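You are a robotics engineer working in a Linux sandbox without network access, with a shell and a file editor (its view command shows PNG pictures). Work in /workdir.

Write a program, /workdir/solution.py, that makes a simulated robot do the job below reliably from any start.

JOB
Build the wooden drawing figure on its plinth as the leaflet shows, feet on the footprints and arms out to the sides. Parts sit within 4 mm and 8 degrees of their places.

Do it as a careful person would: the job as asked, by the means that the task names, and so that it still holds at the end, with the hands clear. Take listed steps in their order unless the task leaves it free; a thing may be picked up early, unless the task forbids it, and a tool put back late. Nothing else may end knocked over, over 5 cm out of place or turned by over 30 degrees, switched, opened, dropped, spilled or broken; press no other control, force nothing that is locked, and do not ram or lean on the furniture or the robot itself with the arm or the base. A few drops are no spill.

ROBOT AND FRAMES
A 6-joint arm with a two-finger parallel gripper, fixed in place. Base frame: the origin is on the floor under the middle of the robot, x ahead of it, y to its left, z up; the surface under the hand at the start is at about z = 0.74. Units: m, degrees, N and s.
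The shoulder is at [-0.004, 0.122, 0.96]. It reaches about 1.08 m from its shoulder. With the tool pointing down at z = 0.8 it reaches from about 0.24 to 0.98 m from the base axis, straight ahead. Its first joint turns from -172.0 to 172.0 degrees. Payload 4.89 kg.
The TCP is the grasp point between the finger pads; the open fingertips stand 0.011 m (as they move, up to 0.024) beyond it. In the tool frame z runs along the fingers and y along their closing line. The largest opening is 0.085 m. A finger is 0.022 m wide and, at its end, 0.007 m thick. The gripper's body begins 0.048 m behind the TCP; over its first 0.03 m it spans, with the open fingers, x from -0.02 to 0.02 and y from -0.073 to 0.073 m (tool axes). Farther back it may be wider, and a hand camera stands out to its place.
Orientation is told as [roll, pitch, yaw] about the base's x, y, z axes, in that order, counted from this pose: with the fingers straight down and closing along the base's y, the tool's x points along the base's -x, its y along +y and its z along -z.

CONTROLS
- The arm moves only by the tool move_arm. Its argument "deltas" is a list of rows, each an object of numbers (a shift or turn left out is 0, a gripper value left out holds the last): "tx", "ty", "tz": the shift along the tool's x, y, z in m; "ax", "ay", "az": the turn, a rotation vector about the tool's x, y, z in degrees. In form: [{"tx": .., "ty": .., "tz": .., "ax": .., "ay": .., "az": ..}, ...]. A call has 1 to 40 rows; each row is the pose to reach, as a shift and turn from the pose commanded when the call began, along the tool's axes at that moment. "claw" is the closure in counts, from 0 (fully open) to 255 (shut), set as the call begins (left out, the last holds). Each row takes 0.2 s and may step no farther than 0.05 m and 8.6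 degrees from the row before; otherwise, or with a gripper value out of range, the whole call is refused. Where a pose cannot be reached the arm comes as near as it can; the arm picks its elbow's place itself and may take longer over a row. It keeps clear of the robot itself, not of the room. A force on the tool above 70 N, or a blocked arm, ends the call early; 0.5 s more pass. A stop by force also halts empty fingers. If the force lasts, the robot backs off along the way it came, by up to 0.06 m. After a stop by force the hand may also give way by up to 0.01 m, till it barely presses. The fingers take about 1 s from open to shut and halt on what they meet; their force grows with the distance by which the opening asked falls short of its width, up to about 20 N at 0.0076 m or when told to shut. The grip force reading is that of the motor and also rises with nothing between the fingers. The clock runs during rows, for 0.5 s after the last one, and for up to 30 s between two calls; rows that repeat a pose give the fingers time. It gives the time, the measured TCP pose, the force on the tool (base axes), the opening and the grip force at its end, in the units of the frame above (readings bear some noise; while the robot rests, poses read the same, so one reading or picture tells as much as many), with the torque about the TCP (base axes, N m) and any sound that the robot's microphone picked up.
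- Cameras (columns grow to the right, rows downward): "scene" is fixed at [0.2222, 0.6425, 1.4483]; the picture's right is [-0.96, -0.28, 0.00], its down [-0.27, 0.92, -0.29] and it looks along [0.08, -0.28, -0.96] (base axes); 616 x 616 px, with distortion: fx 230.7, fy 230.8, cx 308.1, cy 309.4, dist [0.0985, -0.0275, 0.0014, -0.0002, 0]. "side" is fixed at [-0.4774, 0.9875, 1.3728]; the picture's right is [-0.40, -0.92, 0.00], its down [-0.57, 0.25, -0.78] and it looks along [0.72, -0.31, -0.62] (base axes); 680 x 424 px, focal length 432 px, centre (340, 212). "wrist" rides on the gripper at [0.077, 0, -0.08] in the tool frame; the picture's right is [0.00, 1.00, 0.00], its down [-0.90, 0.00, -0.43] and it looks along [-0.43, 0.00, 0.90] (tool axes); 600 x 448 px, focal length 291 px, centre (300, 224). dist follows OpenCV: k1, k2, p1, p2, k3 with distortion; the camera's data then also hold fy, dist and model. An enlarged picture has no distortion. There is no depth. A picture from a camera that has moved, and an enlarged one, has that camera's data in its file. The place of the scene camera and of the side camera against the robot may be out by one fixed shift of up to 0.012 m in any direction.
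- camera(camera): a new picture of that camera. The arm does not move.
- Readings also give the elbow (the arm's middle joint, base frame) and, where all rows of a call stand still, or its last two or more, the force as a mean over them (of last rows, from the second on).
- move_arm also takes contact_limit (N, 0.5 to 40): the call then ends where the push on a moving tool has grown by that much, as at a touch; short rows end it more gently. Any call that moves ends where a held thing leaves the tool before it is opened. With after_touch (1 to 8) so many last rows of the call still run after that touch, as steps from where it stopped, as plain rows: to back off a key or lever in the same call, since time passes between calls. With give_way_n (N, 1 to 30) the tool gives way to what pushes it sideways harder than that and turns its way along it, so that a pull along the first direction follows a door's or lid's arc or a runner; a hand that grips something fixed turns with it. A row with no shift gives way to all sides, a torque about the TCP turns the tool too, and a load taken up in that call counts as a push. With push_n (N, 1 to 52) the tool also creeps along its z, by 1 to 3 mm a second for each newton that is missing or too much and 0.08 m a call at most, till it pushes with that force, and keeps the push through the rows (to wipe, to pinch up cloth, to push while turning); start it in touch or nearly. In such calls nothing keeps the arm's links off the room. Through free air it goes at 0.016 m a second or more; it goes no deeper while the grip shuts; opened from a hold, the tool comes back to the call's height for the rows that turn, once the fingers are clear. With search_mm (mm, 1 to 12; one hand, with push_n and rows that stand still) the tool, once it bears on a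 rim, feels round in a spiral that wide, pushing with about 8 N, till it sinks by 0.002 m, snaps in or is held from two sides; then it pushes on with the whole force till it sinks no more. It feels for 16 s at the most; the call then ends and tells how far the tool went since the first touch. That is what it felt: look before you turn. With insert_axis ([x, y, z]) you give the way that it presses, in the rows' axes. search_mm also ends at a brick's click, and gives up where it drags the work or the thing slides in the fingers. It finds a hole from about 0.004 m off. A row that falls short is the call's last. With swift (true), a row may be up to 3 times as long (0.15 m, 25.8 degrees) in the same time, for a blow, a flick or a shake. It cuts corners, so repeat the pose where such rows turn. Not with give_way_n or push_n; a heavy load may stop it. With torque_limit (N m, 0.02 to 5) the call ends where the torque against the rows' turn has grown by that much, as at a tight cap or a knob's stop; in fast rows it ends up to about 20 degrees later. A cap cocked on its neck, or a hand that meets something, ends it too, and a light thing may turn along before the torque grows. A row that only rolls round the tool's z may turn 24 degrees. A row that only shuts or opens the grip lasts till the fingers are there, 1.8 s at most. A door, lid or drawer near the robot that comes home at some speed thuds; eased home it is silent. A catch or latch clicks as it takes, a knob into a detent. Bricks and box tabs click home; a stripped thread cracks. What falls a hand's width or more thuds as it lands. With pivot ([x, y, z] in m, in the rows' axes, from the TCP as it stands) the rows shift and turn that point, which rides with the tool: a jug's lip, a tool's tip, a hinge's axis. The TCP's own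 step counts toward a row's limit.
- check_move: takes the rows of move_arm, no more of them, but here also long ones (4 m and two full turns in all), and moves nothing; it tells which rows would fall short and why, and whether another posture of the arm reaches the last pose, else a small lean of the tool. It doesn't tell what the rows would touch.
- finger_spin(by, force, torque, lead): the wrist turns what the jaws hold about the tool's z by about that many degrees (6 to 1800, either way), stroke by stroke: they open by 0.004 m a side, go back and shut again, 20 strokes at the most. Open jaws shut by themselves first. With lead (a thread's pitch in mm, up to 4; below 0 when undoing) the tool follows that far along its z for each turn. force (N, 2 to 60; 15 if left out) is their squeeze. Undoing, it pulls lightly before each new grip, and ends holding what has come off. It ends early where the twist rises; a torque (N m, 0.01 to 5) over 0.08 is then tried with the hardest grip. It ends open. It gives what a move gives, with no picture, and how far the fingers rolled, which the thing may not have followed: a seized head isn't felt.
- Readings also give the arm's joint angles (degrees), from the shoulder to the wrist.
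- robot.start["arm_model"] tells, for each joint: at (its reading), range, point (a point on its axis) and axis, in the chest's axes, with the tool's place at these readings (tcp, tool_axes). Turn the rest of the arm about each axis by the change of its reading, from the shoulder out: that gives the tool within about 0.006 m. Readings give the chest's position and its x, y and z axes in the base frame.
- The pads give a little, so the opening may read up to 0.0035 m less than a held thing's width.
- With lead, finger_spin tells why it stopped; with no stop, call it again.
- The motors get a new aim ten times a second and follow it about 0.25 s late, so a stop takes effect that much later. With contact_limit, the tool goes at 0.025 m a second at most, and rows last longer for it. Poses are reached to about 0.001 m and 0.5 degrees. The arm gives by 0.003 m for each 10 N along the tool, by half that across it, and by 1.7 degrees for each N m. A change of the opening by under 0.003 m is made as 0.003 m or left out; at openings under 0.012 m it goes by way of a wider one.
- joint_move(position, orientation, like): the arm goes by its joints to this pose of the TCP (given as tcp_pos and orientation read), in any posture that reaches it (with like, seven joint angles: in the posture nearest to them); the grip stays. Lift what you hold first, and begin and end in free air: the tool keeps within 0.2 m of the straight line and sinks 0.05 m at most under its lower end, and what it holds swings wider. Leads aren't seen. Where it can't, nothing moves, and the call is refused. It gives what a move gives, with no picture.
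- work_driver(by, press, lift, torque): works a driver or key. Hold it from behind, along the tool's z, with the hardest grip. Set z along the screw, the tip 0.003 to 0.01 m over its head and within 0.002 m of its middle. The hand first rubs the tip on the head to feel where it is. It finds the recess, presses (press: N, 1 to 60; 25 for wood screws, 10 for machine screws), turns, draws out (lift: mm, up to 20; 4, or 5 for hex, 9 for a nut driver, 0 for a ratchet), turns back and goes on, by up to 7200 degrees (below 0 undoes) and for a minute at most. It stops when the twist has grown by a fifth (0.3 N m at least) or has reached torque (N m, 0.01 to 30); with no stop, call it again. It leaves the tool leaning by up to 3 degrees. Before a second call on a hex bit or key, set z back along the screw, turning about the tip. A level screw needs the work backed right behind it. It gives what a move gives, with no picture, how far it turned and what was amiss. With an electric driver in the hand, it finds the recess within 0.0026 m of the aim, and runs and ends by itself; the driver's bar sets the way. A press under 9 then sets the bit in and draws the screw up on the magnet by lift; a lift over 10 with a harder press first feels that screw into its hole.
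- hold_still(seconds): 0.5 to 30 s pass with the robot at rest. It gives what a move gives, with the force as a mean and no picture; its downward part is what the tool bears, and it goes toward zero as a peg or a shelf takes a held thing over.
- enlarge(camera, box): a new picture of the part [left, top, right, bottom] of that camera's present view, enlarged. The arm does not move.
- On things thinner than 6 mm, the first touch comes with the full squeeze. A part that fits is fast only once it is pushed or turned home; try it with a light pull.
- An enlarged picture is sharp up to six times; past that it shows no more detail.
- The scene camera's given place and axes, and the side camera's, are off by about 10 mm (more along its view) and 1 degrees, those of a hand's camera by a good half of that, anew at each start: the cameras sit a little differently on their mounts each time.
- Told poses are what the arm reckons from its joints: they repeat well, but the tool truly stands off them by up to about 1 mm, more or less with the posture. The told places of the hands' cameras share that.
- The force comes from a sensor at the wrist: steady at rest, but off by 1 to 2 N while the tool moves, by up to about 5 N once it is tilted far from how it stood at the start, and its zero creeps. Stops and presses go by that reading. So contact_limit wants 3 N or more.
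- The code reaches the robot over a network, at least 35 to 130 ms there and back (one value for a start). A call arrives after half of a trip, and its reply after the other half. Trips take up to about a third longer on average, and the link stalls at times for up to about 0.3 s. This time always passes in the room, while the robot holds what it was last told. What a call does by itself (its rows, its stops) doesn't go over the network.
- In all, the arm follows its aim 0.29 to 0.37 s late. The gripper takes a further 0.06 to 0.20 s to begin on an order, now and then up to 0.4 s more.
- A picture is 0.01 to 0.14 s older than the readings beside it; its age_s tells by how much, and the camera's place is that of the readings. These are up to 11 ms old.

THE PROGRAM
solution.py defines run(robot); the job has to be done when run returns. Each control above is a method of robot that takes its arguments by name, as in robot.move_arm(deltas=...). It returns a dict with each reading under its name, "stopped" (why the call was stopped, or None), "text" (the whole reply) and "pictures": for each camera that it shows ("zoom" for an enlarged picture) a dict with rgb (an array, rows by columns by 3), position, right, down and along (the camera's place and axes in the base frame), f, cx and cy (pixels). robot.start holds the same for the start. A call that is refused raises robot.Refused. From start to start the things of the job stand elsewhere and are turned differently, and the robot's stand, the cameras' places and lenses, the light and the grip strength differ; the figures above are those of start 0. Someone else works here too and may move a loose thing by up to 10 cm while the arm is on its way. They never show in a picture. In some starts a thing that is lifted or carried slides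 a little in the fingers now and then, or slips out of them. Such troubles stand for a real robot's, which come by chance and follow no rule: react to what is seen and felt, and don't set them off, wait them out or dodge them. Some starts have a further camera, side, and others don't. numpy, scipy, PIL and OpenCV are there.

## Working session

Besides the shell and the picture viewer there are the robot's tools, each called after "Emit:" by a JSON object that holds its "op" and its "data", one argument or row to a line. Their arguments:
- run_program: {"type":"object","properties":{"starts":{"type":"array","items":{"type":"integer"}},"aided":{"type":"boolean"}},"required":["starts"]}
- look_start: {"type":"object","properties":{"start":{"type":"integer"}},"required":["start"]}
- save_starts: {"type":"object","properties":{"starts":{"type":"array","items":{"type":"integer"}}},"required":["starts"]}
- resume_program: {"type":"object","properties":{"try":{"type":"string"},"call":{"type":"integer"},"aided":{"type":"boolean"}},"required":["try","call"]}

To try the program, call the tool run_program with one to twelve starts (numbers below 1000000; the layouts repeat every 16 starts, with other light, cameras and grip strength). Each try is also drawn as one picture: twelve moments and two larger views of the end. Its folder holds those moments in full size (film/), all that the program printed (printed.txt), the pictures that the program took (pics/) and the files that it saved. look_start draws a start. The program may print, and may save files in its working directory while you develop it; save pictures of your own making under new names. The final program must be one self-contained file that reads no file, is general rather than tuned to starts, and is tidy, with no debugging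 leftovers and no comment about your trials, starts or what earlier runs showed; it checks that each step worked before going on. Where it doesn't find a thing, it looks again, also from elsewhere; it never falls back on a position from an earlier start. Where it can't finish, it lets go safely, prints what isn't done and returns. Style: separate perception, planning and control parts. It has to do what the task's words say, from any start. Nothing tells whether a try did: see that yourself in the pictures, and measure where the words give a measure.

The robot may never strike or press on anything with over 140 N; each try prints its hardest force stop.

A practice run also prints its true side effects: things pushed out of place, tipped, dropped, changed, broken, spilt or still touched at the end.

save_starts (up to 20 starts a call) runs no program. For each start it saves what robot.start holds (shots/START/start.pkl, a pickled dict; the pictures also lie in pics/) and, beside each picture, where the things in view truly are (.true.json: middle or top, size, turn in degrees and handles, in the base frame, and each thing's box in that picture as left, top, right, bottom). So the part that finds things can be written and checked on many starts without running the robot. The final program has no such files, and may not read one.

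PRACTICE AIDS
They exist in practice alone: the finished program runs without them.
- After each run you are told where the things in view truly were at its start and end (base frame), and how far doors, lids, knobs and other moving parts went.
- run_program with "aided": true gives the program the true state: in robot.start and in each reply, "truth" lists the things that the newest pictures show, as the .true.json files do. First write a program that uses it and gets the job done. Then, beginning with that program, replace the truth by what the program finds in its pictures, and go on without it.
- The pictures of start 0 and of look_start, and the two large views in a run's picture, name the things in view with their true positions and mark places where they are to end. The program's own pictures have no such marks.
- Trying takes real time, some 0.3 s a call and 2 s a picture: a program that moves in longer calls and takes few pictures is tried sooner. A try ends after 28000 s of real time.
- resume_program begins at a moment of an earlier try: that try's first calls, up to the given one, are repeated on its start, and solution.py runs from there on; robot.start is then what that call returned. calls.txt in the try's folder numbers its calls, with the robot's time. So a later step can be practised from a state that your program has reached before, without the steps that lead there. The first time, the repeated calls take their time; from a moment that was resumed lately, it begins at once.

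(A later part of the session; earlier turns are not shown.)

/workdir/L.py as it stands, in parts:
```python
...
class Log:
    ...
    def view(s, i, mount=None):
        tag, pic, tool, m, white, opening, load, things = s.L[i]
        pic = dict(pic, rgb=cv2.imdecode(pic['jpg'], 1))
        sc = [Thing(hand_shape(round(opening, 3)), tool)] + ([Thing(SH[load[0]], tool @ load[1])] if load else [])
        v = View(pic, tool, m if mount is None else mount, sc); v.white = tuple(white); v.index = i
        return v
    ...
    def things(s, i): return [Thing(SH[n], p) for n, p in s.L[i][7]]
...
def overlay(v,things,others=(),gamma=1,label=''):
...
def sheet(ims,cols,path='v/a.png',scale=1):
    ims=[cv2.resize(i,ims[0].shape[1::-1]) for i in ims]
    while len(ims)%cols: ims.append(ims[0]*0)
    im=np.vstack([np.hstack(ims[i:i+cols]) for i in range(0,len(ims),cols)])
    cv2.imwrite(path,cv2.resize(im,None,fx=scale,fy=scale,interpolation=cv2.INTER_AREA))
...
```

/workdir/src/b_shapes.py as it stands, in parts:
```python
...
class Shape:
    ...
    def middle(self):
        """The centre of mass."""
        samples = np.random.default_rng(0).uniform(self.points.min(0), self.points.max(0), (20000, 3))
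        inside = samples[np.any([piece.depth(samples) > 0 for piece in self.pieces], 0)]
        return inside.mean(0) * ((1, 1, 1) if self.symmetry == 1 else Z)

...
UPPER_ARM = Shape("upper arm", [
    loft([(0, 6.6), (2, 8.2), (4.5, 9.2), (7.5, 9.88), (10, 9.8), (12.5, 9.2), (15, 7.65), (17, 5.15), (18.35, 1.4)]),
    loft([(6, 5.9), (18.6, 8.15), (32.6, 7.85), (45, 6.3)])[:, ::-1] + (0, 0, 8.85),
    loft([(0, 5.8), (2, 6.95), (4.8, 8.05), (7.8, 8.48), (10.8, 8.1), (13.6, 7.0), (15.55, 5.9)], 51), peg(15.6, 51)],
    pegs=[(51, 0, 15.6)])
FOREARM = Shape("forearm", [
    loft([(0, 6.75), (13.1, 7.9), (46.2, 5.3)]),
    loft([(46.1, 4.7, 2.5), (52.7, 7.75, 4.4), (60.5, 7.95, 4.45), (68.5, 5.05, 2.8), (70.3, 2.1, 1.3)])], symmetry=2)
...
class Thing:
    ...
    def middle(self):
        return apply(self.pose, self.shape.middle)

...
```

```bash
cd /workdir && cat L.py dev.py res.py skew.py sub.py
```

```text
import sys, types, pickle, time, glob
src = ''.join(open(f).read() for f in sorted(glob.glob('/workdir/src/*.py')))
exec(compile(src, 'sol', 'exec'), globals())
np.set_printoptions(precision=2, suppress=True, linewidth=170)
SH = {s.name: s for s in (FOOT, SHIN, THIGH, PELVIS, CHEST, HEAD, UPPER_ARM, FOREARM, PLINTH)}
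class Log:
    def __init__(s, r):
        s.L, s.start, s.misc = pickle.load(open(glob.glob(f'/workdir/runs/{r}/log.pkl')[0], 'rb'))
        s.kin = Kinematics(s.start)
    def view(s, i, mount=None):
        tag, pic, tool, m, white, opening, load, things = s.L[i]
        pic = dict(pic, rgb=cv2.imdecode(pic['jpg'], 1))
        sc = [Thing(hand_shape(round(opening, 3)), tool)] + ([Thing(SH[load[0]], tool @ load[1])] if load else [])
        v = View(pic, tool, m if mount is None else mount, sc); v.white = tuple(white); v.index = i
        return v
    def load(s, i): l = s.L[i][6]; return l and Thing(SH[l[0]], l[1])
    def things(s, i): return [Thing(SH[n], p) for n, p in s.L[i][7]]
    def tags(s): return [(i, l[0]) for i, l in enumerate(s.L)]
def overlay(v,things,others=(),gamma=1,label=''):
    im=(255*(v.rgb[:,:,::-1]/255.)**gamma).astype(np.uint8).copy()
    for t in things:
        sc=v.pixel_size(t.pose[:3,3])
        pts,nr,lk=outline(v,t,list(things)+list(others),max(4,.0007/sc))
        if not len(pts): continue
        off,w=find_edges(v,v.project(pts),nr,lk,max(3,.0008/sc))
        met=np.max(w*(np.abs(off)*sc<max(.0003,sc)),1)
        for u,m in zip(v.project(pts),met):
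            cv2.circle(im,tuple(np.round(u).astype(int).tolist()),1,(0,255,0) if m>.2 else (0,200,255) if m>.08 else (0,0,255),-1)
    if label: cv2.putText(im,str(label),(5,25),0,.7,(255,0,255),2)
    return im
def sheet(ims,cols,path='v/a.png',scale=1):
    ims=[cv2.resize(i,ims[0].shape[1::-1]) for i in ims]
    while len(ims)%cols: ims.append(ims[0]*0)
    im=np.vstack([np.hstack(ims[i:i+cols]) for i in range(0,len(ims),cols)])
    cv2.imwrite(path,cv2.resize(im,None,fx=scale,fy=scale,interpolation=cv2.INTER_AREA))
def ps(P): return f'{P[:3,3]*1000} rv {turn_vector(P[:3,:3])/DEG}'
def world_at(g,i):
    w=World(g.kin); w.table=g.misc['table']; w.fixed=g.misc['fixed']; w.spots=g.misc['spots']; w.margins=g.misc.get('margins')
    T=g.things(i); P=T[0].pose
    w.top=g.misc.get('top',apply(P,[(-.58,-.33,0),(.525,-.33,0),(.525,.3,0),(-.58,.3,0)])[:,:2])
    for st in w.steps:
        for t in T:
            if t.shape is st.shape and np.linalg.norm(t.pose[:3,3]-st.drawn(P)[:3,3])<.012 and not st.thing: st.thing=t; T.remove(t); break
    w.loose=T
    return w
def why(space,tool,grasp):
    k=space.kinematics; out=[]
    for p in (tool, backed_off(tool), shifted(tool, Z*LIFT), backed_off(tool, STAND_OFF/2)):
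        j=k.solve(p)
        out.append('far' if j is None else 'lim'+str(np.nonzero((j<=k.limits[:,0])|(j>=k.limits[:,1]))[0]) if not k.reaches(p) else '%.1f'%(1000*space.clearance(p,grasp.opening)))
    return out


# ---------------- development hooks (not part of the final program) ----------------
import pickle, time as _time
np.set_printoptions(precision=2, suppress=True, linewidth=200)
LOG, NOTES, CTX = [], [], {}
def note(*a):
    NOTES.append(f"[{CTX['b'].arm.reading['time']:.0f}|{len(LOG)}] " + ' '.join(str(x) for x in a))
def ps(P): return f'{P[:3,3]*1000} rv {turn_vector(P[:3,:3])/DEG}'
def _wrap(owner, name, after=None, before=None):
    old = owner[name] if isinstance(owner, dict) else getattr(owner, name)
    def new(*a, **k):
        if before: before(*a, **k)
        r = old(*a, **k)
        if after: after(r, *a, **k)
        return r
    if isinstance(owner, dict): owner[name] = new
    else: setattr(owner, name, new)
G = globals()
def _look(v, arm, *a, **k):
    import sys
    f = sys._getframe(2); names = []
    while f and len(names) < 3:
        if not f.f_code.co_name.startswith('<') and f.f_code.co_name != 'new': names.append(f.f_code.co_name)
        f = f.f_back
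    v.index = len(LOG); w = CTX['b'].world
    LOG.append(('/'.join(names), dict(jpg=cv2.imencode('.jpg', v.rgb, [1, 97, cv2.IMWRITE_JPEG_SAMPLING_FACTOR, cv2.IMWRITE_JPEG_SAMPLING_FACTOR_444])[1], f=v.focal, cx=v.centre[0]+.5, cy=v.centre[1]+.5), v.tool, v.mount, v.white, arm.opening,
                arm.load and (arm.load.shape.name, arm.load.pose), [(t.shape.name, t.pose) for t in w.things()]))
_wrap(Arm, 'look', _look)
idx = lambda views: [v.index for v in views]
_wrap(G, 'calibrate', lambda r, *a: note('calib', ps(r[0]), 'plinth', ps(r[1].pose), round(r[1].support, 2)))
_wrap(G, 'identify', lambda r, v, g, o, t: isinstance(g, list) and len(g) > 1 and note('ident', idx(v), g[0].middle[:2], ' '.join(f'{s.name}{"" if t.upright else "~"}:{m:.2f}' for s, (m, t) in sorted(r.items(), key=lambda x: -x[1][0])[:3])))
_wrap(G, 'share_out', lambda r, *a: note('found', [t.shape.name + ('' if t.upright else '~') for t in r]))
_wrap(G, 'still_there', lambda r, v, t, o: r or note('gone', t.shape.name, t.middle))
_wrap(G, 'stray_wood', lambda r, v, *a: r and note('stray', v.index))
def _held(r, view, load):
    pads = pose_of(Z*.015)
    note('  held' if r[1] else '  SLID', view.index, ps(inverse(pads) @ r[0].pose @ inverse(load.pose) @ pads), round(r[0].support, 2), round(r[0].length*1000))
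_wrap(G, 'fit_held', _held)
def _fig(r, views, steps, others):
    P = CTX['b'].world.plinth
    for st, b in r.items():
        note('  fig', idx(views), st.name, 'state', b.state[:3]*1000, 'off', ps(inverse(st.drawn(P)) @ st.thing.pose), round(b.support, 2), round(b.length*1000))
_wrap(G, 'fit_figure', _fig)
def _loc(self, views, thing, doubt=1.):
    b = fit_loose(views, thing, self.world.things(thing), doubt); n = fit_loose(views[-1:], Thing(thing.shape, b.pose), self.world.things(thing), .1)
    note('  locate', idx(views), thing.shape.name, b.state[:3]*1000, b.state[3:]/DEG, round(b.support, 2), round(n.support, 2))
_wrap(Scout, 'locate', before=_loc)
_wrap(Builder, 'carry_out', before=lambda s, m: note('=====', m.step.name if m.step else 'stage ' + m.thing.shape.name, m.thing.middle, 'cost %.2f' % m.cost, 'lean %d -> %d' % tuple(angle_between((p @ m.grasp.tool)[:3, 2], -Z)/DEG for p in (m.thing.pose, m.goal)), 'w', m.grasp.width, 'to', m.goal[:3, 3]))
_wrap(Arm, 'grip', lambda r, a, t, g: note('  grip', r, a.opening, round(g.width, 4), 'F', a.force))
_wrap(Arm, 'release', before=lambda a, g: note('  release F', a.force))
_old_send = Arm.send
def _send(a, *x, **k):
    f0 = a.force
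    try:
        r = _old_send(a, *x, **k)
        if k.get('contact_limit') == 9: note('  INSERT err', (a.pose - x[0][-1])[:3, 3]*1000, 'dF tool', a.pose[:3, :3].T @ (a.force - f0))
        if not r and not a.reading['stopped']: note('  SHORT', ps(x[0][-1]), ps(a.pose), a.reading['text'][:300])
        return r
    finally:
        heard = [l for l in a.reading['text'].split('\n') if 'heard' in l]
        if a.reading['stopped'] or heard: note('  STOP', str(a.reading['stopped'])[:60], heard, round(a.opening, 4), a.pose[:3, 3]*1000, a.force)
Arm.send = _send
_wrap(Scout, 'review', before=lambda s, p: note('REVIEW', p))
_wrap(Scout, 'search', before=lambda s, p: note('search', p))
_print = print
def print(*a): note('PRINT', *a); _print(f"{CTX['b'].arm.reading['time']:.0f}s", *a)
_wrap(Builder, '__init__', lambda r, b, robot: CTX.update(b=b))
_run = run
def run(robot):
    try: _run(robot)
    finally:
        import resource; note('RSS', resource.getrusage(0).ru_maxrss // 1024, 'cpu', round(_time.process_time()))
        open('notes.txt', 'w').write('\n'.join(NOTES)); w = CTX['b'].world
        pickle.dump((LOG, {k: v for k, v in robot.start.items() if k in ('arm_model', 'chest position', 'chest axes')}, dict(fixed=w.fixed, spots=w.spots, top=w.top, table=w.table)), open('log.pkl', 'wb'))
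_wrap(Scout, 'rests_otherwise', lambda r, s, v, t: r and note('OTHERWISE', idx(v), t.shape.name, t.pose[2, :3]))


# ---------------- resume harness (not part of the final program) ----------------
RUN, IDX = '023_start120', 148
SH = {s.name: s for s in (FOOT, SHIN, THIGH, PELVIS, CHEST, HEAD, UPPER_ARM, FOREARM, PLINTH)}
def _restore(r, b, robot):
    w = b.world; m = _misc; e = _L[IDX]
    w.table, w.fixed, w.spots, w.top = m['table'], m['fixed'], m['spots'], m['top']
    T = [Thing(SH[n], p) for n, p in e[7]]; P = T[0].pose
    for st in w.steps:
        for t in T:
            if t.shape is st.shape and np.linalg.norm(t.pose[:3, 3] - st.drawn(P)[:3, 3]) < .012 and not st.thing: st.thing = t; T.remove(t); break
    w.loose = T; b.arm.mount, b.arm.white = e[3], tuple(e[4])
    w.leaflet = [l for l in [find_leaflet(w.fixed[w.fixed[:, 2] > w.table + .03][::5], w.table)] if l]
_wrap(Builder, '__init__', _restore)
_run3 = run
def run(robot):
    global _L, _misc
    _L, start, _misc = pickle.load(open(f'/workdir/runs/{RUN}/log.pkl', 'rb'))
    _print(list(robot.start))
    s = dict(robot.hold_still(seconds=.5)); s.update(start); s['pictures'] = robot.camera(camera='wrist')['pictures']
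    robot.start = s
    _run3(robot)


# ---------------- rehearsal: upper arms set on askew ----------------
_fit_on = Builder.fit_on
def _skewed(b, move):
    if move.step.shape is UPPER_ARM:
        move = replace(move, goal=move.goal @ pose_of(rotation=turn(Z * (5 if move.step.yaw else -7) * DEG)))
    return _fit_on(b, move)
Builder.fit_on = _skewed
import os
def full(p): return p if os.path.exists(p) else f'/workdir/src/{p}.py'
def sub(path, old, new, count=1):
    path=full(path); s=open(path).read(); assert old in s, (path, old[:60]); open(path,'w').write(s.replace(old,new,count))
def between(path, a, b, new):
    path=full(path); s=open(path).read(); i=s.index(a); j=s.index(b,i) if b else len(s); open(path,'w').write(s[:i]+new+s[j:])
```

```bash
cd /workdir && grep -v "^\[.*\]   fig\|ident\|held" runs/024_start120/notes.txt | cut -c1-170 | sed -n 1,200p
```

```text
[528|0] ===== right upper arm [0.46 0.42 0.75] cost 0.55 lean 0 -> 0 w 0.016100000000000003 to [0.65 0.5  0.99]
[538|2]   locate [0, 1] upper arm [ 1.7   0.52 -0.21] [-0.03 -0.04  0.22] 0.9 0.89
[542|3]   locate [0, 1, 2] upper arm [-0.06  0.01  0.07] [-0. -0. -0.] 0.85 0.87
[547|3]   grip True 0.016 0.0161 F [ 0.07 -0.11  0.74]
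[578|6]   INSERT err [-0.35 -0.21 -0.07] dF tool [ 0.56  0.15 -0.73]
[578|6]   release F [0.05 0.28 0.89]
[585|8] ===== left upper arm [0.59 0.61 0.75] cost 3.40 lean 10 -> 14 w 0.016100000000000003 to [0.65 0.43 0.99]
[595|10]   locate [8, 9] upper arm [0.15 0.12 0.06] [-0.05 -0.07 -0.2 ] 0.92 0.98
[598|12]   locate [8, 9, 11] upper arm [ 0.    0.02 -0.01] [-0.   -0.    0.02] 0.94 0.97
[603|12]   grip True 0.016 0.0161 F [-0.39  0.14  0.68]
[624|15]   INSERT err [-0.25 -0.18  0.  ] dF tool [-0.66  0.43 -0.21]
[624|15]   release F [ 0.35 -1.21  1.15]
[648|19]   grip True 0.0155 0.0161 F [-0.1  -0.06  0.8 ]
[650|19]   release F [ 0.07 -0.55  0.51]
[657|21] ===== right forearm [0.69 0.14 0.78] cost 1.31 lean 10 -> 4 w 0.009000000000000001 to [0.65 0.55 1.  ]
[671|23]   locate [21, 22] forearm [-0.77 -0.44  0.04] [-0.06  0.03 -5.23] 0.99 0.99
[676|25]   locate [21, 22, 24] forearm [-0.03  0.06 -0.05] [-0.  -0.  -0.1] 0.99 0.99
[681|25]   grip True 0.0084 0.009 F [-0.11  0.19  0.42]
[702|28]   INSERT err [-0.33  0.24 -0.11] dF tool [-0.16 -0.2   0.15]
[702|28]   release F [-0.06 -0.28  0.29]
[721|32]   grip True 0.016 0.0161 F [ 0.26 -0.89  0.82]
[722|32]   release F [0.15 0.21 0.28]
[730|34] ===== left forearm [0.64 0.2  0.78] cost 0.12 lean 0 -> 4 w 0.009000000000000001 to [0.65 0.37 1.  ]
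[737|36]   locate [34, 35] forearm [-1.15 -0.19 -0.49] [-0.1  -0.05  7.96] 0.99 0.99
[742|38]   locate [34, 35, 37] forearm [ 0.02 -0.06  0.01] [-0.   -0.    0.13] 0.98 0.98
[747|38]   grip True 0.0084 0.009 F [ 0.05 -0.35  1.12]
[768|41]   INSERT err [0.58 0.13 0.3 ] dF tool [-0.15 -0.65 -0.37]
[768|41]   release F [ 0.57 -0.17  0.72]
[787|46] PRINT The right upper arm is turned and is set again.
[787|46] ===== stage forearm [0.64 0.55 1.03] cost 0.85 lean 0 -> 6 w 0.009000000000000001 to [0.52 0.59 0.74]
[799|48]   locate [46, 47] forearm [ 0.46 -0.54  0.15] [0.46 0.12 2.44] 0.82 0.82
[806|50]   locate [46, 47, 49] forearm [-0.02  0.09 -0.01] [ 0.02  0.01 -0.52] 0.88 0.89
[812|50]   grip True 0.0084 0.009 F [ 0.11 -0.61  0.64]
[828|51]   STOP stopped in row 11: the force on the tool changed by as much  [] 0.0084 [521.5 585.2 811.5] [0.6 0.  0.9]
[828|51]   release F [0.6 0.  0.9]
[832|51] ===== right upper arm [0.65 0.52 1.  ] cost 0.41 lean 1 -> 5 w 0.016100000000000003 to [0.65 0.5  0.99]
[842|53]   locate [51, 52] upper arm [0.12 0.12 1.58] [0.15 0.26 0.28] 0.86 0.87
[845|55]   locate [51, 52, 54] upper arm [ 0.03  0.04 -0.01] [ 0.    0.   -0.24] 0.81 0.79
[850|55]   grip True 0.0155 0.0161 F [-0.29 -0.06  1.02]
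[859|57] PRINT Trouble: the peg for the right upper arm is not where it was.
[866|58]   SLID 57 [0.16 0.67 0.03] rv [ 2.59 -6.41  0.92] 0.93 124
[869|58]   STOP stopped in row 4: the force on the tool changed by as much a [] 0.0155 [519.3 323.5 784.3] [0.  0.3 0.6]
[869|58]   release F [0.  0.3 0.6]
[873|58] REVIEW [0.58 0.51 1.05]
[908|66] search [0.64 0.46 0.74]
[932|73] gone upper arm [0.52 0.33 0.75]
[952|82] found ['chest~', 'head~', 'upper arm~']
[978|88] found ['upper arm~', 'forearm~']
[978|88] found []
[978|88] ===== stage chest [0.51 0.25 0.76] cost 3.37 lean 10 -> 10 w 0.044 to [0.55 0.28 0.75]
[995|90]   locate [88, 89] chest [ 0.25 -0.95  0.21] [ 0.24 -0.83 -0.25] 0.72 0.77
[1003|91]   locate [88, 89, 90] chest [ 0.03  0.07 -0.07] [-0.05  0.15  0.02] 0.7 0.77
[1008|91]   grip True 0.0451 0.044 F [ 0.21 -0.74  1.28]
[1015|92]   SLID 91 [ 0.52 -1.81  8.17] rv [-2.69 11.29  0.46] 0.43 438
[1018|92]   STOP stopped in row 7: the force on the tool changed by as much a [] 0.0 [562.5 228.2 780.5] [ 0.1  -1.58  6.36]
[1018|92] PRINT Trouble: the chest slipped out of the fingers.
[1018|92] REVIEW [0.56 0.23 0.78]
[1055|100] search [0.64 0.46 0.74]
[1079|107] gone upper arm [0.52 0.31 0.75]
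[1092|110] found []
[1092|110] search [0.56 0.23 0.78]
[1126|120] found []
[1126|120] search [0.44 0.11 0.74]
[1157|129] found ['chest~']
[1180|132] found []
[1180|132] search [0.78 0.08 0.74]
[1213|141] found ['upper arm~']
[1213|141] found []
[1213|141] ===== stage chest [0.56 0.28 0.77] cost 5.42 lean 0 -> 59 w 0.0147 to [0.5  0.37 0.74]
[1222|143]   locate [141, 142] chest [ 0.23 -0.62  0.25] [1.31 0.51 0.32] 0.78 0.81
[1227|144]   locate [141, 142, 143] chest [0.02 0.03 0.13] [0.02 0.01 0.04] 0.81 0.94
[1232|144]   grip True 0.0147 0.0147 F [0.15 0.13 1.39]
[1246|145]   STOP stopped in row 9: the force on the tool changed by as much a [] 0.0147 [507.6 353.7 819.4] [ 1.8  0.2 -1.2]
[1246|145]   release F [ 1.8  0.2 -1.2]
[1250|145] ===== chest [0.5  0.37 0.77] cost 0.00 lean 0 -> 0 w 0.0332 to [0.65 0.46 0.95]
[1257|147]   locate [145, 146] chest [ 1.63 -0.31  1.03] [ 0.22 -0.16  0.51] 0.75 0.82
[1260|149]   locate [145, 146, 148] chest [ 0.01 -0.09  0.03] [ 0.02 -0.    0.03] 0.74 0.83
[1266|149]   grip True 0.0328 0.0332 F [ 0.2  -0.23  1.4 ]
[1284|152]   INSERT err [-0.23 -0.07 -0.02] dF tool [-0.55 -0.18 -0.38]
[1284|152]   release F [0.22 0.2  0.5 ]
[1292|154] ===== stage head [0.45 0.29 0.76] cost 3.75 lean 20 -> 70 w 0.0293 to [0.46 0.49 0.74]
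[1303|156]   locate [154, 155] head [ 0.08 -0.34  0.1 ] [-0.   6.4  6. ] 0.92 0.97
[1308|158]   locate [154, 155, 157] head [-0.02 -0.02 -0.11] [-0.   -0.07  0.09] 0.8 0.66
[1314|158]   grip True 0.0292 0.0293 F [-1.75  0.01  1.48]
[1324|159]   SLID 158 [ 0.14 -0.28  1.38] rv [ 0.08 -4.1  -0.  ] 0.88 88
[1329|159]   STOP stopped in row 12: the force on the tool changed by as much  [] 0.0292 [453.1 501.3 767. ] [-1.2 -2.9  1.6]
[1329|159]   release F [-1.2 -2.9  1.6]
[1334|159] ===== head [0.46 0.48 0.76] cost 0.01 lean 0 -> 0 w 0.0293 to [0.65 0.46 1.02]
[1342|161]   locate [159, 160] head [1.15 1.13 0.34] [ 0.03  0.04 -0.  ] 0.85 0.96
[1346|163]   locate [159, 160, 162] head [ 0.02  0.14 -0.17] [-0.  0. -0.] 0.85 0.95
[1351|163]   grip True 0.0292 0.0293 F [-0.15  0.3   1.24]
[1367|166]   INSERT err [-0.41 -0.    0.2 ] dF tool [ 0.27  0.35 -0.54]
[1367|166]   release F [-0.27 -0.17  0.99]
[1374|168] ===== stage upper arm [0.47 0.21 0.75] cost 4.05 lean 0 -> 53 w 0.0692 to [0.51 0.39 0.74]
[1384|170] OTHERWISE [168, 169] upper arm [-0.04  0.99 -0.13]
[1384|170] ===== stage upper arm [0.47 0.21 0.75] cost 8.74 lean 58 -> 19 w 0.0692 to [0.5  0.34 0.74]
[1398|172]   locate [170, 171] upper arm [ 0.34  0.48 -0.4 ] [ 0.07  0.85 -0.55] 0.91 0.87
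[1403|174]   locate [170, 171, 173] upper arm [-0.05 -0.05 -0.06] [ 0.04 -0.07  0.06] 0.89 0.88
[1408|174]   grip True 0.0695 0.0692 F [-2.96 -1.    1.25]
[1426|175]   release F [-0.82 -0.31  1.38]
[1430|175] ===== right upper arm [0.5  0.37 0.75] cost 0.41 lean 0 -> 0 w 0.016100000000000003 to [0.65 0.5  0.99]
[1436|177]   locate [175, 176] upper arm [-0.11 -8.02 -0.78] [ 0.   -0.01 23.98] 0.04 0.05
[1436|177] PRINT Trouble: the upper arm is not where it was.
[1436|177] REVIEW [0.46 0.32 0.81]
[1460|182] search [0.64 0.46 0.74]
[1487|189] gone forearm [0.43 0.19 0.75]
[1487|189] gone upper arm [0.58 0.28 0.76]
[1500|192] found ['forearm~']
[1517|195] found ['upper arm~']
[1517|195] found []
[1517|195] ===== stage upper arm [0.53 0.33 0.75] cost 4.68 lean 1 -> 70 w 0.0692 to [0.54 0.25 0.74]
[1531|197]   locate [195, 196] upper arm [-0.91  0.83  0.3 ] [-6.51 -0.8  -0.03] 0.97 0.97
[1536|198]   locate [195, 196, 197] upper arm [-0.05 -0.02 -0.17] [ 0.41 -0.03  0.04] 0.97 0.97
[1541|198]   grip True 0.0695 0.0692 F [ 0.23 -0.13  0.8 ]
[1556|199]   release F [-0.35 -2.83  0.47]
[1560|199] ===== left upper arm [0.52 0.25 0.75] cost 0.62 lean 0 -> 0 w 0.016100000000000003 to [0.65 0.42 0.99]
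[1568|201]   locate [199, 200] upper arm [-0.79 -1.8   2.17] [ -0.01  -0.04 -13.68] 0.19 0.19
[1568|201] PRINT Trouble: the upper arm is not where it was.
[1568|201] REVIEW [0.48 0.29 0.82]
[1610|209] search [0.64 0.46 0.74]
[1635|216] gone forearm [0.57 0.35 0.75]
[1648|219] found ['upper arm~']
[1667|222] found ['forearm~']
[1667|222] found []
[1667|222] ===== stage upper arm [0.52 0.23 0.75] cost 8.20 lean 64 -> 11 w 0.0692 to [0.53 0.35 0.74]
[1678|224]   locate [222, 223] upper arm [0.55 0.15 0.75] [ 2.31 -0.11 -0.06] 0.96 0.96
[1684|225]   locate [222, 223, 224] upper arm [0.   0.04 0.01] [-0.41  0.02  0.04] 0.96 0.98
[1690|225]   grip True 0.0695 0.0692 F [ 0.19  0.65 -1.95]
[1710|226]   STOP stopped in row 10: the force on the tool changed by as much  [] 0.0693 [530.  321.  762.2] [0.9 0.3 0.9]
[1710|226]   release F [0.9 0.3 0.9]
[1714|226] ===== left upper arm [0.52 0.33 0.75] cost 0.40 lean 0 -> 0 w 0.016100000000000003 to [0.65 0.42 0.99]
[1720|228]   locate [226, 227] upper arm [ 1.09 -7.29  1.05] [ -0.01  -0.03 -14.35] 0.19 0.2
[1720|228] PRINT Trouble: the upper arm is not where it was.
[1720|228] REVIEW [0.57 0.35 0.82]
[1758|236] search [0.64 0.46 0.74]
[1782|243] gone forearm [0.55 0.2  0.75]
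[1795|246] found ['upper arm~']
[1808|249] found ['forearm~']
[1808|249] found []
[1808|249] ===== stage upper arm [0.5  0.33 0.75] cost 8.33 lean 58 -> 20 w 0.0692 to [0.54 0.22 0.74]
[1822|251]   locate [249, 250] upper arm [ 0.71  1.43 -0.76] [1.91 0.13 0.15] 0.79 0.77
[1827|252]   locate [249, 250, 251] upper arm [ 0.01 -0.07 -0.09] [-0.33 -0.01 -0.08] 0.81 0.91
[1832|252]   grip True 0.0695 0.0692 F [-3.62 -0.21  0.99]
[1850|253]   release F [-1.65  0.09  3.67]
[1854|253] ===== left upper arm [0.54 0.25 0.75] cost 0.40 lean 0 -> 0 w 0.016100000000000003 to [0.65 0.42 0.99]
[1860|255]   locate [253, 254] upper arm [ 0.92 -7.37 -0.32] [ 0.04 -0.03 -8.55] 0.2 0.23
[1860|255] PRINT Trouble: the upper arm is not where it was.
[1860|255] REVIEW [0.49 0.22 0.81]
[1899|263] search [0.64 0.46 0.74]
[1924|270] gone forearm [0.46 0.31 0.75]
[1940|276] found ['upper arm~', 'forearm~']
[1940|276] found []
[1940|276] ===== stage upper arm [0.55 0.24 0.75] cost 2.52 lean 1 -> 17 w 0.0692 to [0.48 0.38 0.74]
[1953|278] OTHERWISE [276, 277] upper arm [-0.02  0.99  0.13]
[1953|278] ===== stage upper arm [0.55 0.24 0.75] cost 4.33 lean 0 -> 62 w 0.0692 to [0.51 0.39 0.74]
[1965|280]   locate [278, 279] upper arm [-0.26  0.76  0.02] [-7.14 -1.29 -0.62] 0.95 0.96
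[1970|281]   locate [278, 279, 280] upper arm [ 0.01 -0.02  0.12] [-0.44  0.11  0.  ] 0.92 0.97
[1975|281]   grip True 0.0693 0.0692 F [-0.59  0.58  2.83]
[1989|282]   SLID 281 [-0.58 -0.29  0.73] rv [ 0.64  8.   -1.9 ] 0.7 198
[1994|282]   STOP stopped in row 9: the force on the tool changed by as much a [] 0.0693 [461.7 295.6 763. ] [ 0.2  0.8 -1.3]
[1994|282]   release F [ 0.2  0.8 -1.3]
[1999|282] ===== left upper arm [0.46 0.31 0.75] cost 0.40 lean 0 -> 0 w 0.016100000000000003 to [0.65 0.42 0.99]
[2006|284]   locate [282, 283] upper arm [-1.9  -4.86  0.41] [-0.04 -0.01 -4.8 ] 0.2 0.22
[2006|284] PRINT Trouble: the upper arm is not where it was.
[2006|284] REVIEW [0.51 0.28 0.81]
[2044|292] search [0.64 0.46 0.74]
[2068|299] gone forearm [0.59 0.26 0.75]
[2083|302] found ['upper arm~']
[2104|305] found ['forearm~']
[2104|305] found []
[2104|305] ===== stage upper arm [0.46 0.32 0.75] cost 9.86 lean 20 -> 68 w 0.0692 to [0.54 0.29 0.75]
[2115|307]   locate [305, 306] upper arm [-1.02 -1.63  0.37] [ 3.55  0.43 -0.81] 0.93 0.95
[2120|308]   locate [305, 306, 307] upper arm [ 0.03 -0.02  0.14] [0.58 0.23 0.03] 0.92 0.91
[2125|308]   grip True 0.0695 0.0692 F [-0.87  0.19  1.83]
[2136|309]   SLID 308 [-0.01 -0.21  0.59] rv [-0.7   2.69 -2.03] 0.92 204
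[2141|309]   STOP stopped in row 11: the force on the tool changed by as much  [] 0.0695 [523.5 271.2 759.9] [ 0.1  1.  -1.6]
[2141|309]   release F [ 0.1  1.  -1.6]
[2146|309] ===== left upper arm [0.52 0.29 0.75] cost 0.40 lean 0 -> 0 w 0.016100000000000003 to [0.65 0.42 0.99]
[2153|311]   locate [309, 310] upper arm [ 0.   10.69 -0.67] [ 0.    0.02 23.42] 0.18 0.18
[2153|311] PRINT Trouble: the upper arm is not where it was.
[2153|311] REVIEW [0.57 0.26 0.81]
[2190|319] search [0.64 0.46 0.74]
[2228|329] found ['upper arm~']
[2228|329] found []
[2228|329] ===== stage upper arm [0.53 0.26 0.75] cost 9.63 lean 70 -> 20 w 0.0692 to [0.5  0.32 0.74]
[2238|331]   locate [329, 330] upper arm [-0.69  0.19  0.05] [ 0.47 -0.22  0.58] 0.85 0.94
[2243|332]   locate [329, 330, 331] upper arm [-0.01 -0.04  0.01] [ 0.18  0.11 -0.11] 0.87 0.95
[2248|332]   grip True 0.0695 0.0692 F [ 0.22  0.86 -1.48]
[2264|333]   release F [-0.75  1.21  1.98]
[2268|333] ===== left upper arm [0.52 0.3  0.75] cost 0.40 lean 0 -> 0 w 0.016100000000000003 to [0.65 0.42 0.99]
[2274|335]   locate [333, 334] upper arm [ 0.18 -2.43  0.5 ] [ 0.09 -0.19 -0.56] 0.9 0.91
[2277|337]   locate [333, 334, 336] upper arm [-0.04  0.01  0.03] [ 0.   -0.   -0.01] 0.9 0.93
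[2283|337]   grip True 0.016 0.0161 F [-0.38  0.84  1.59]
[2302|340]   INSERT err [-0.46  0.25  0.14] dF tool [0.03 0.48 0.19]
[2302|340]   release F [-0.18  0.69  1.27]
[2310|342] ===== right forearm [0.52 0.59 0.77] cost 0.18 lean 0 -> 7 w 0.009000000000000001 to [0.61 0.47 1.  ]
[2321|344]   locate [342, 343] forearm [-0.26 -0.32  0.54] [ 0.01 -0.08  3.32] 0.9 0.9
[2327|346]   locate [342, 343, 345] forearm [ 0.01  0.04 -0.03] [ 0.   -0.01  0.09] 0.9 0.93
[2332|346]   grip True 0.0084 0.009 F [-0.61  0.78  1.51]
[2357|349]   INSERT err [-0.07  0.92  0.11] dF tool [-0.75 -0.1  -0.4 ]
```

```bash
cd /workdir && cat > q.py <<'E'
from L import *
g=Log('024_start120')
ims=[]
for i in (174,175,176,198,199,200,225,226,227,252,253,254):
    v=g.view(i); ims.append(overlay(v,[t for t in g.things(i) if t.shape in (UPPER_ARM,FOREARM)],label=str(i)+' '+g.L[i][0][:20]))
sheet(ims,3,scale=.8)
ims=[]
for i in (203,204,205,206,207,208,340,341,347,348,349,350):
    v=g.view(i); ims.append(overlay(v,[t for t in g.things(i) if t.middle[2]>.9],label=str(i)+' '+g.L[i][0][:20]))
sheet(ims,3,'v/b.png',scale=.8)
E
python3 q.py
```

```text
(no output)
```

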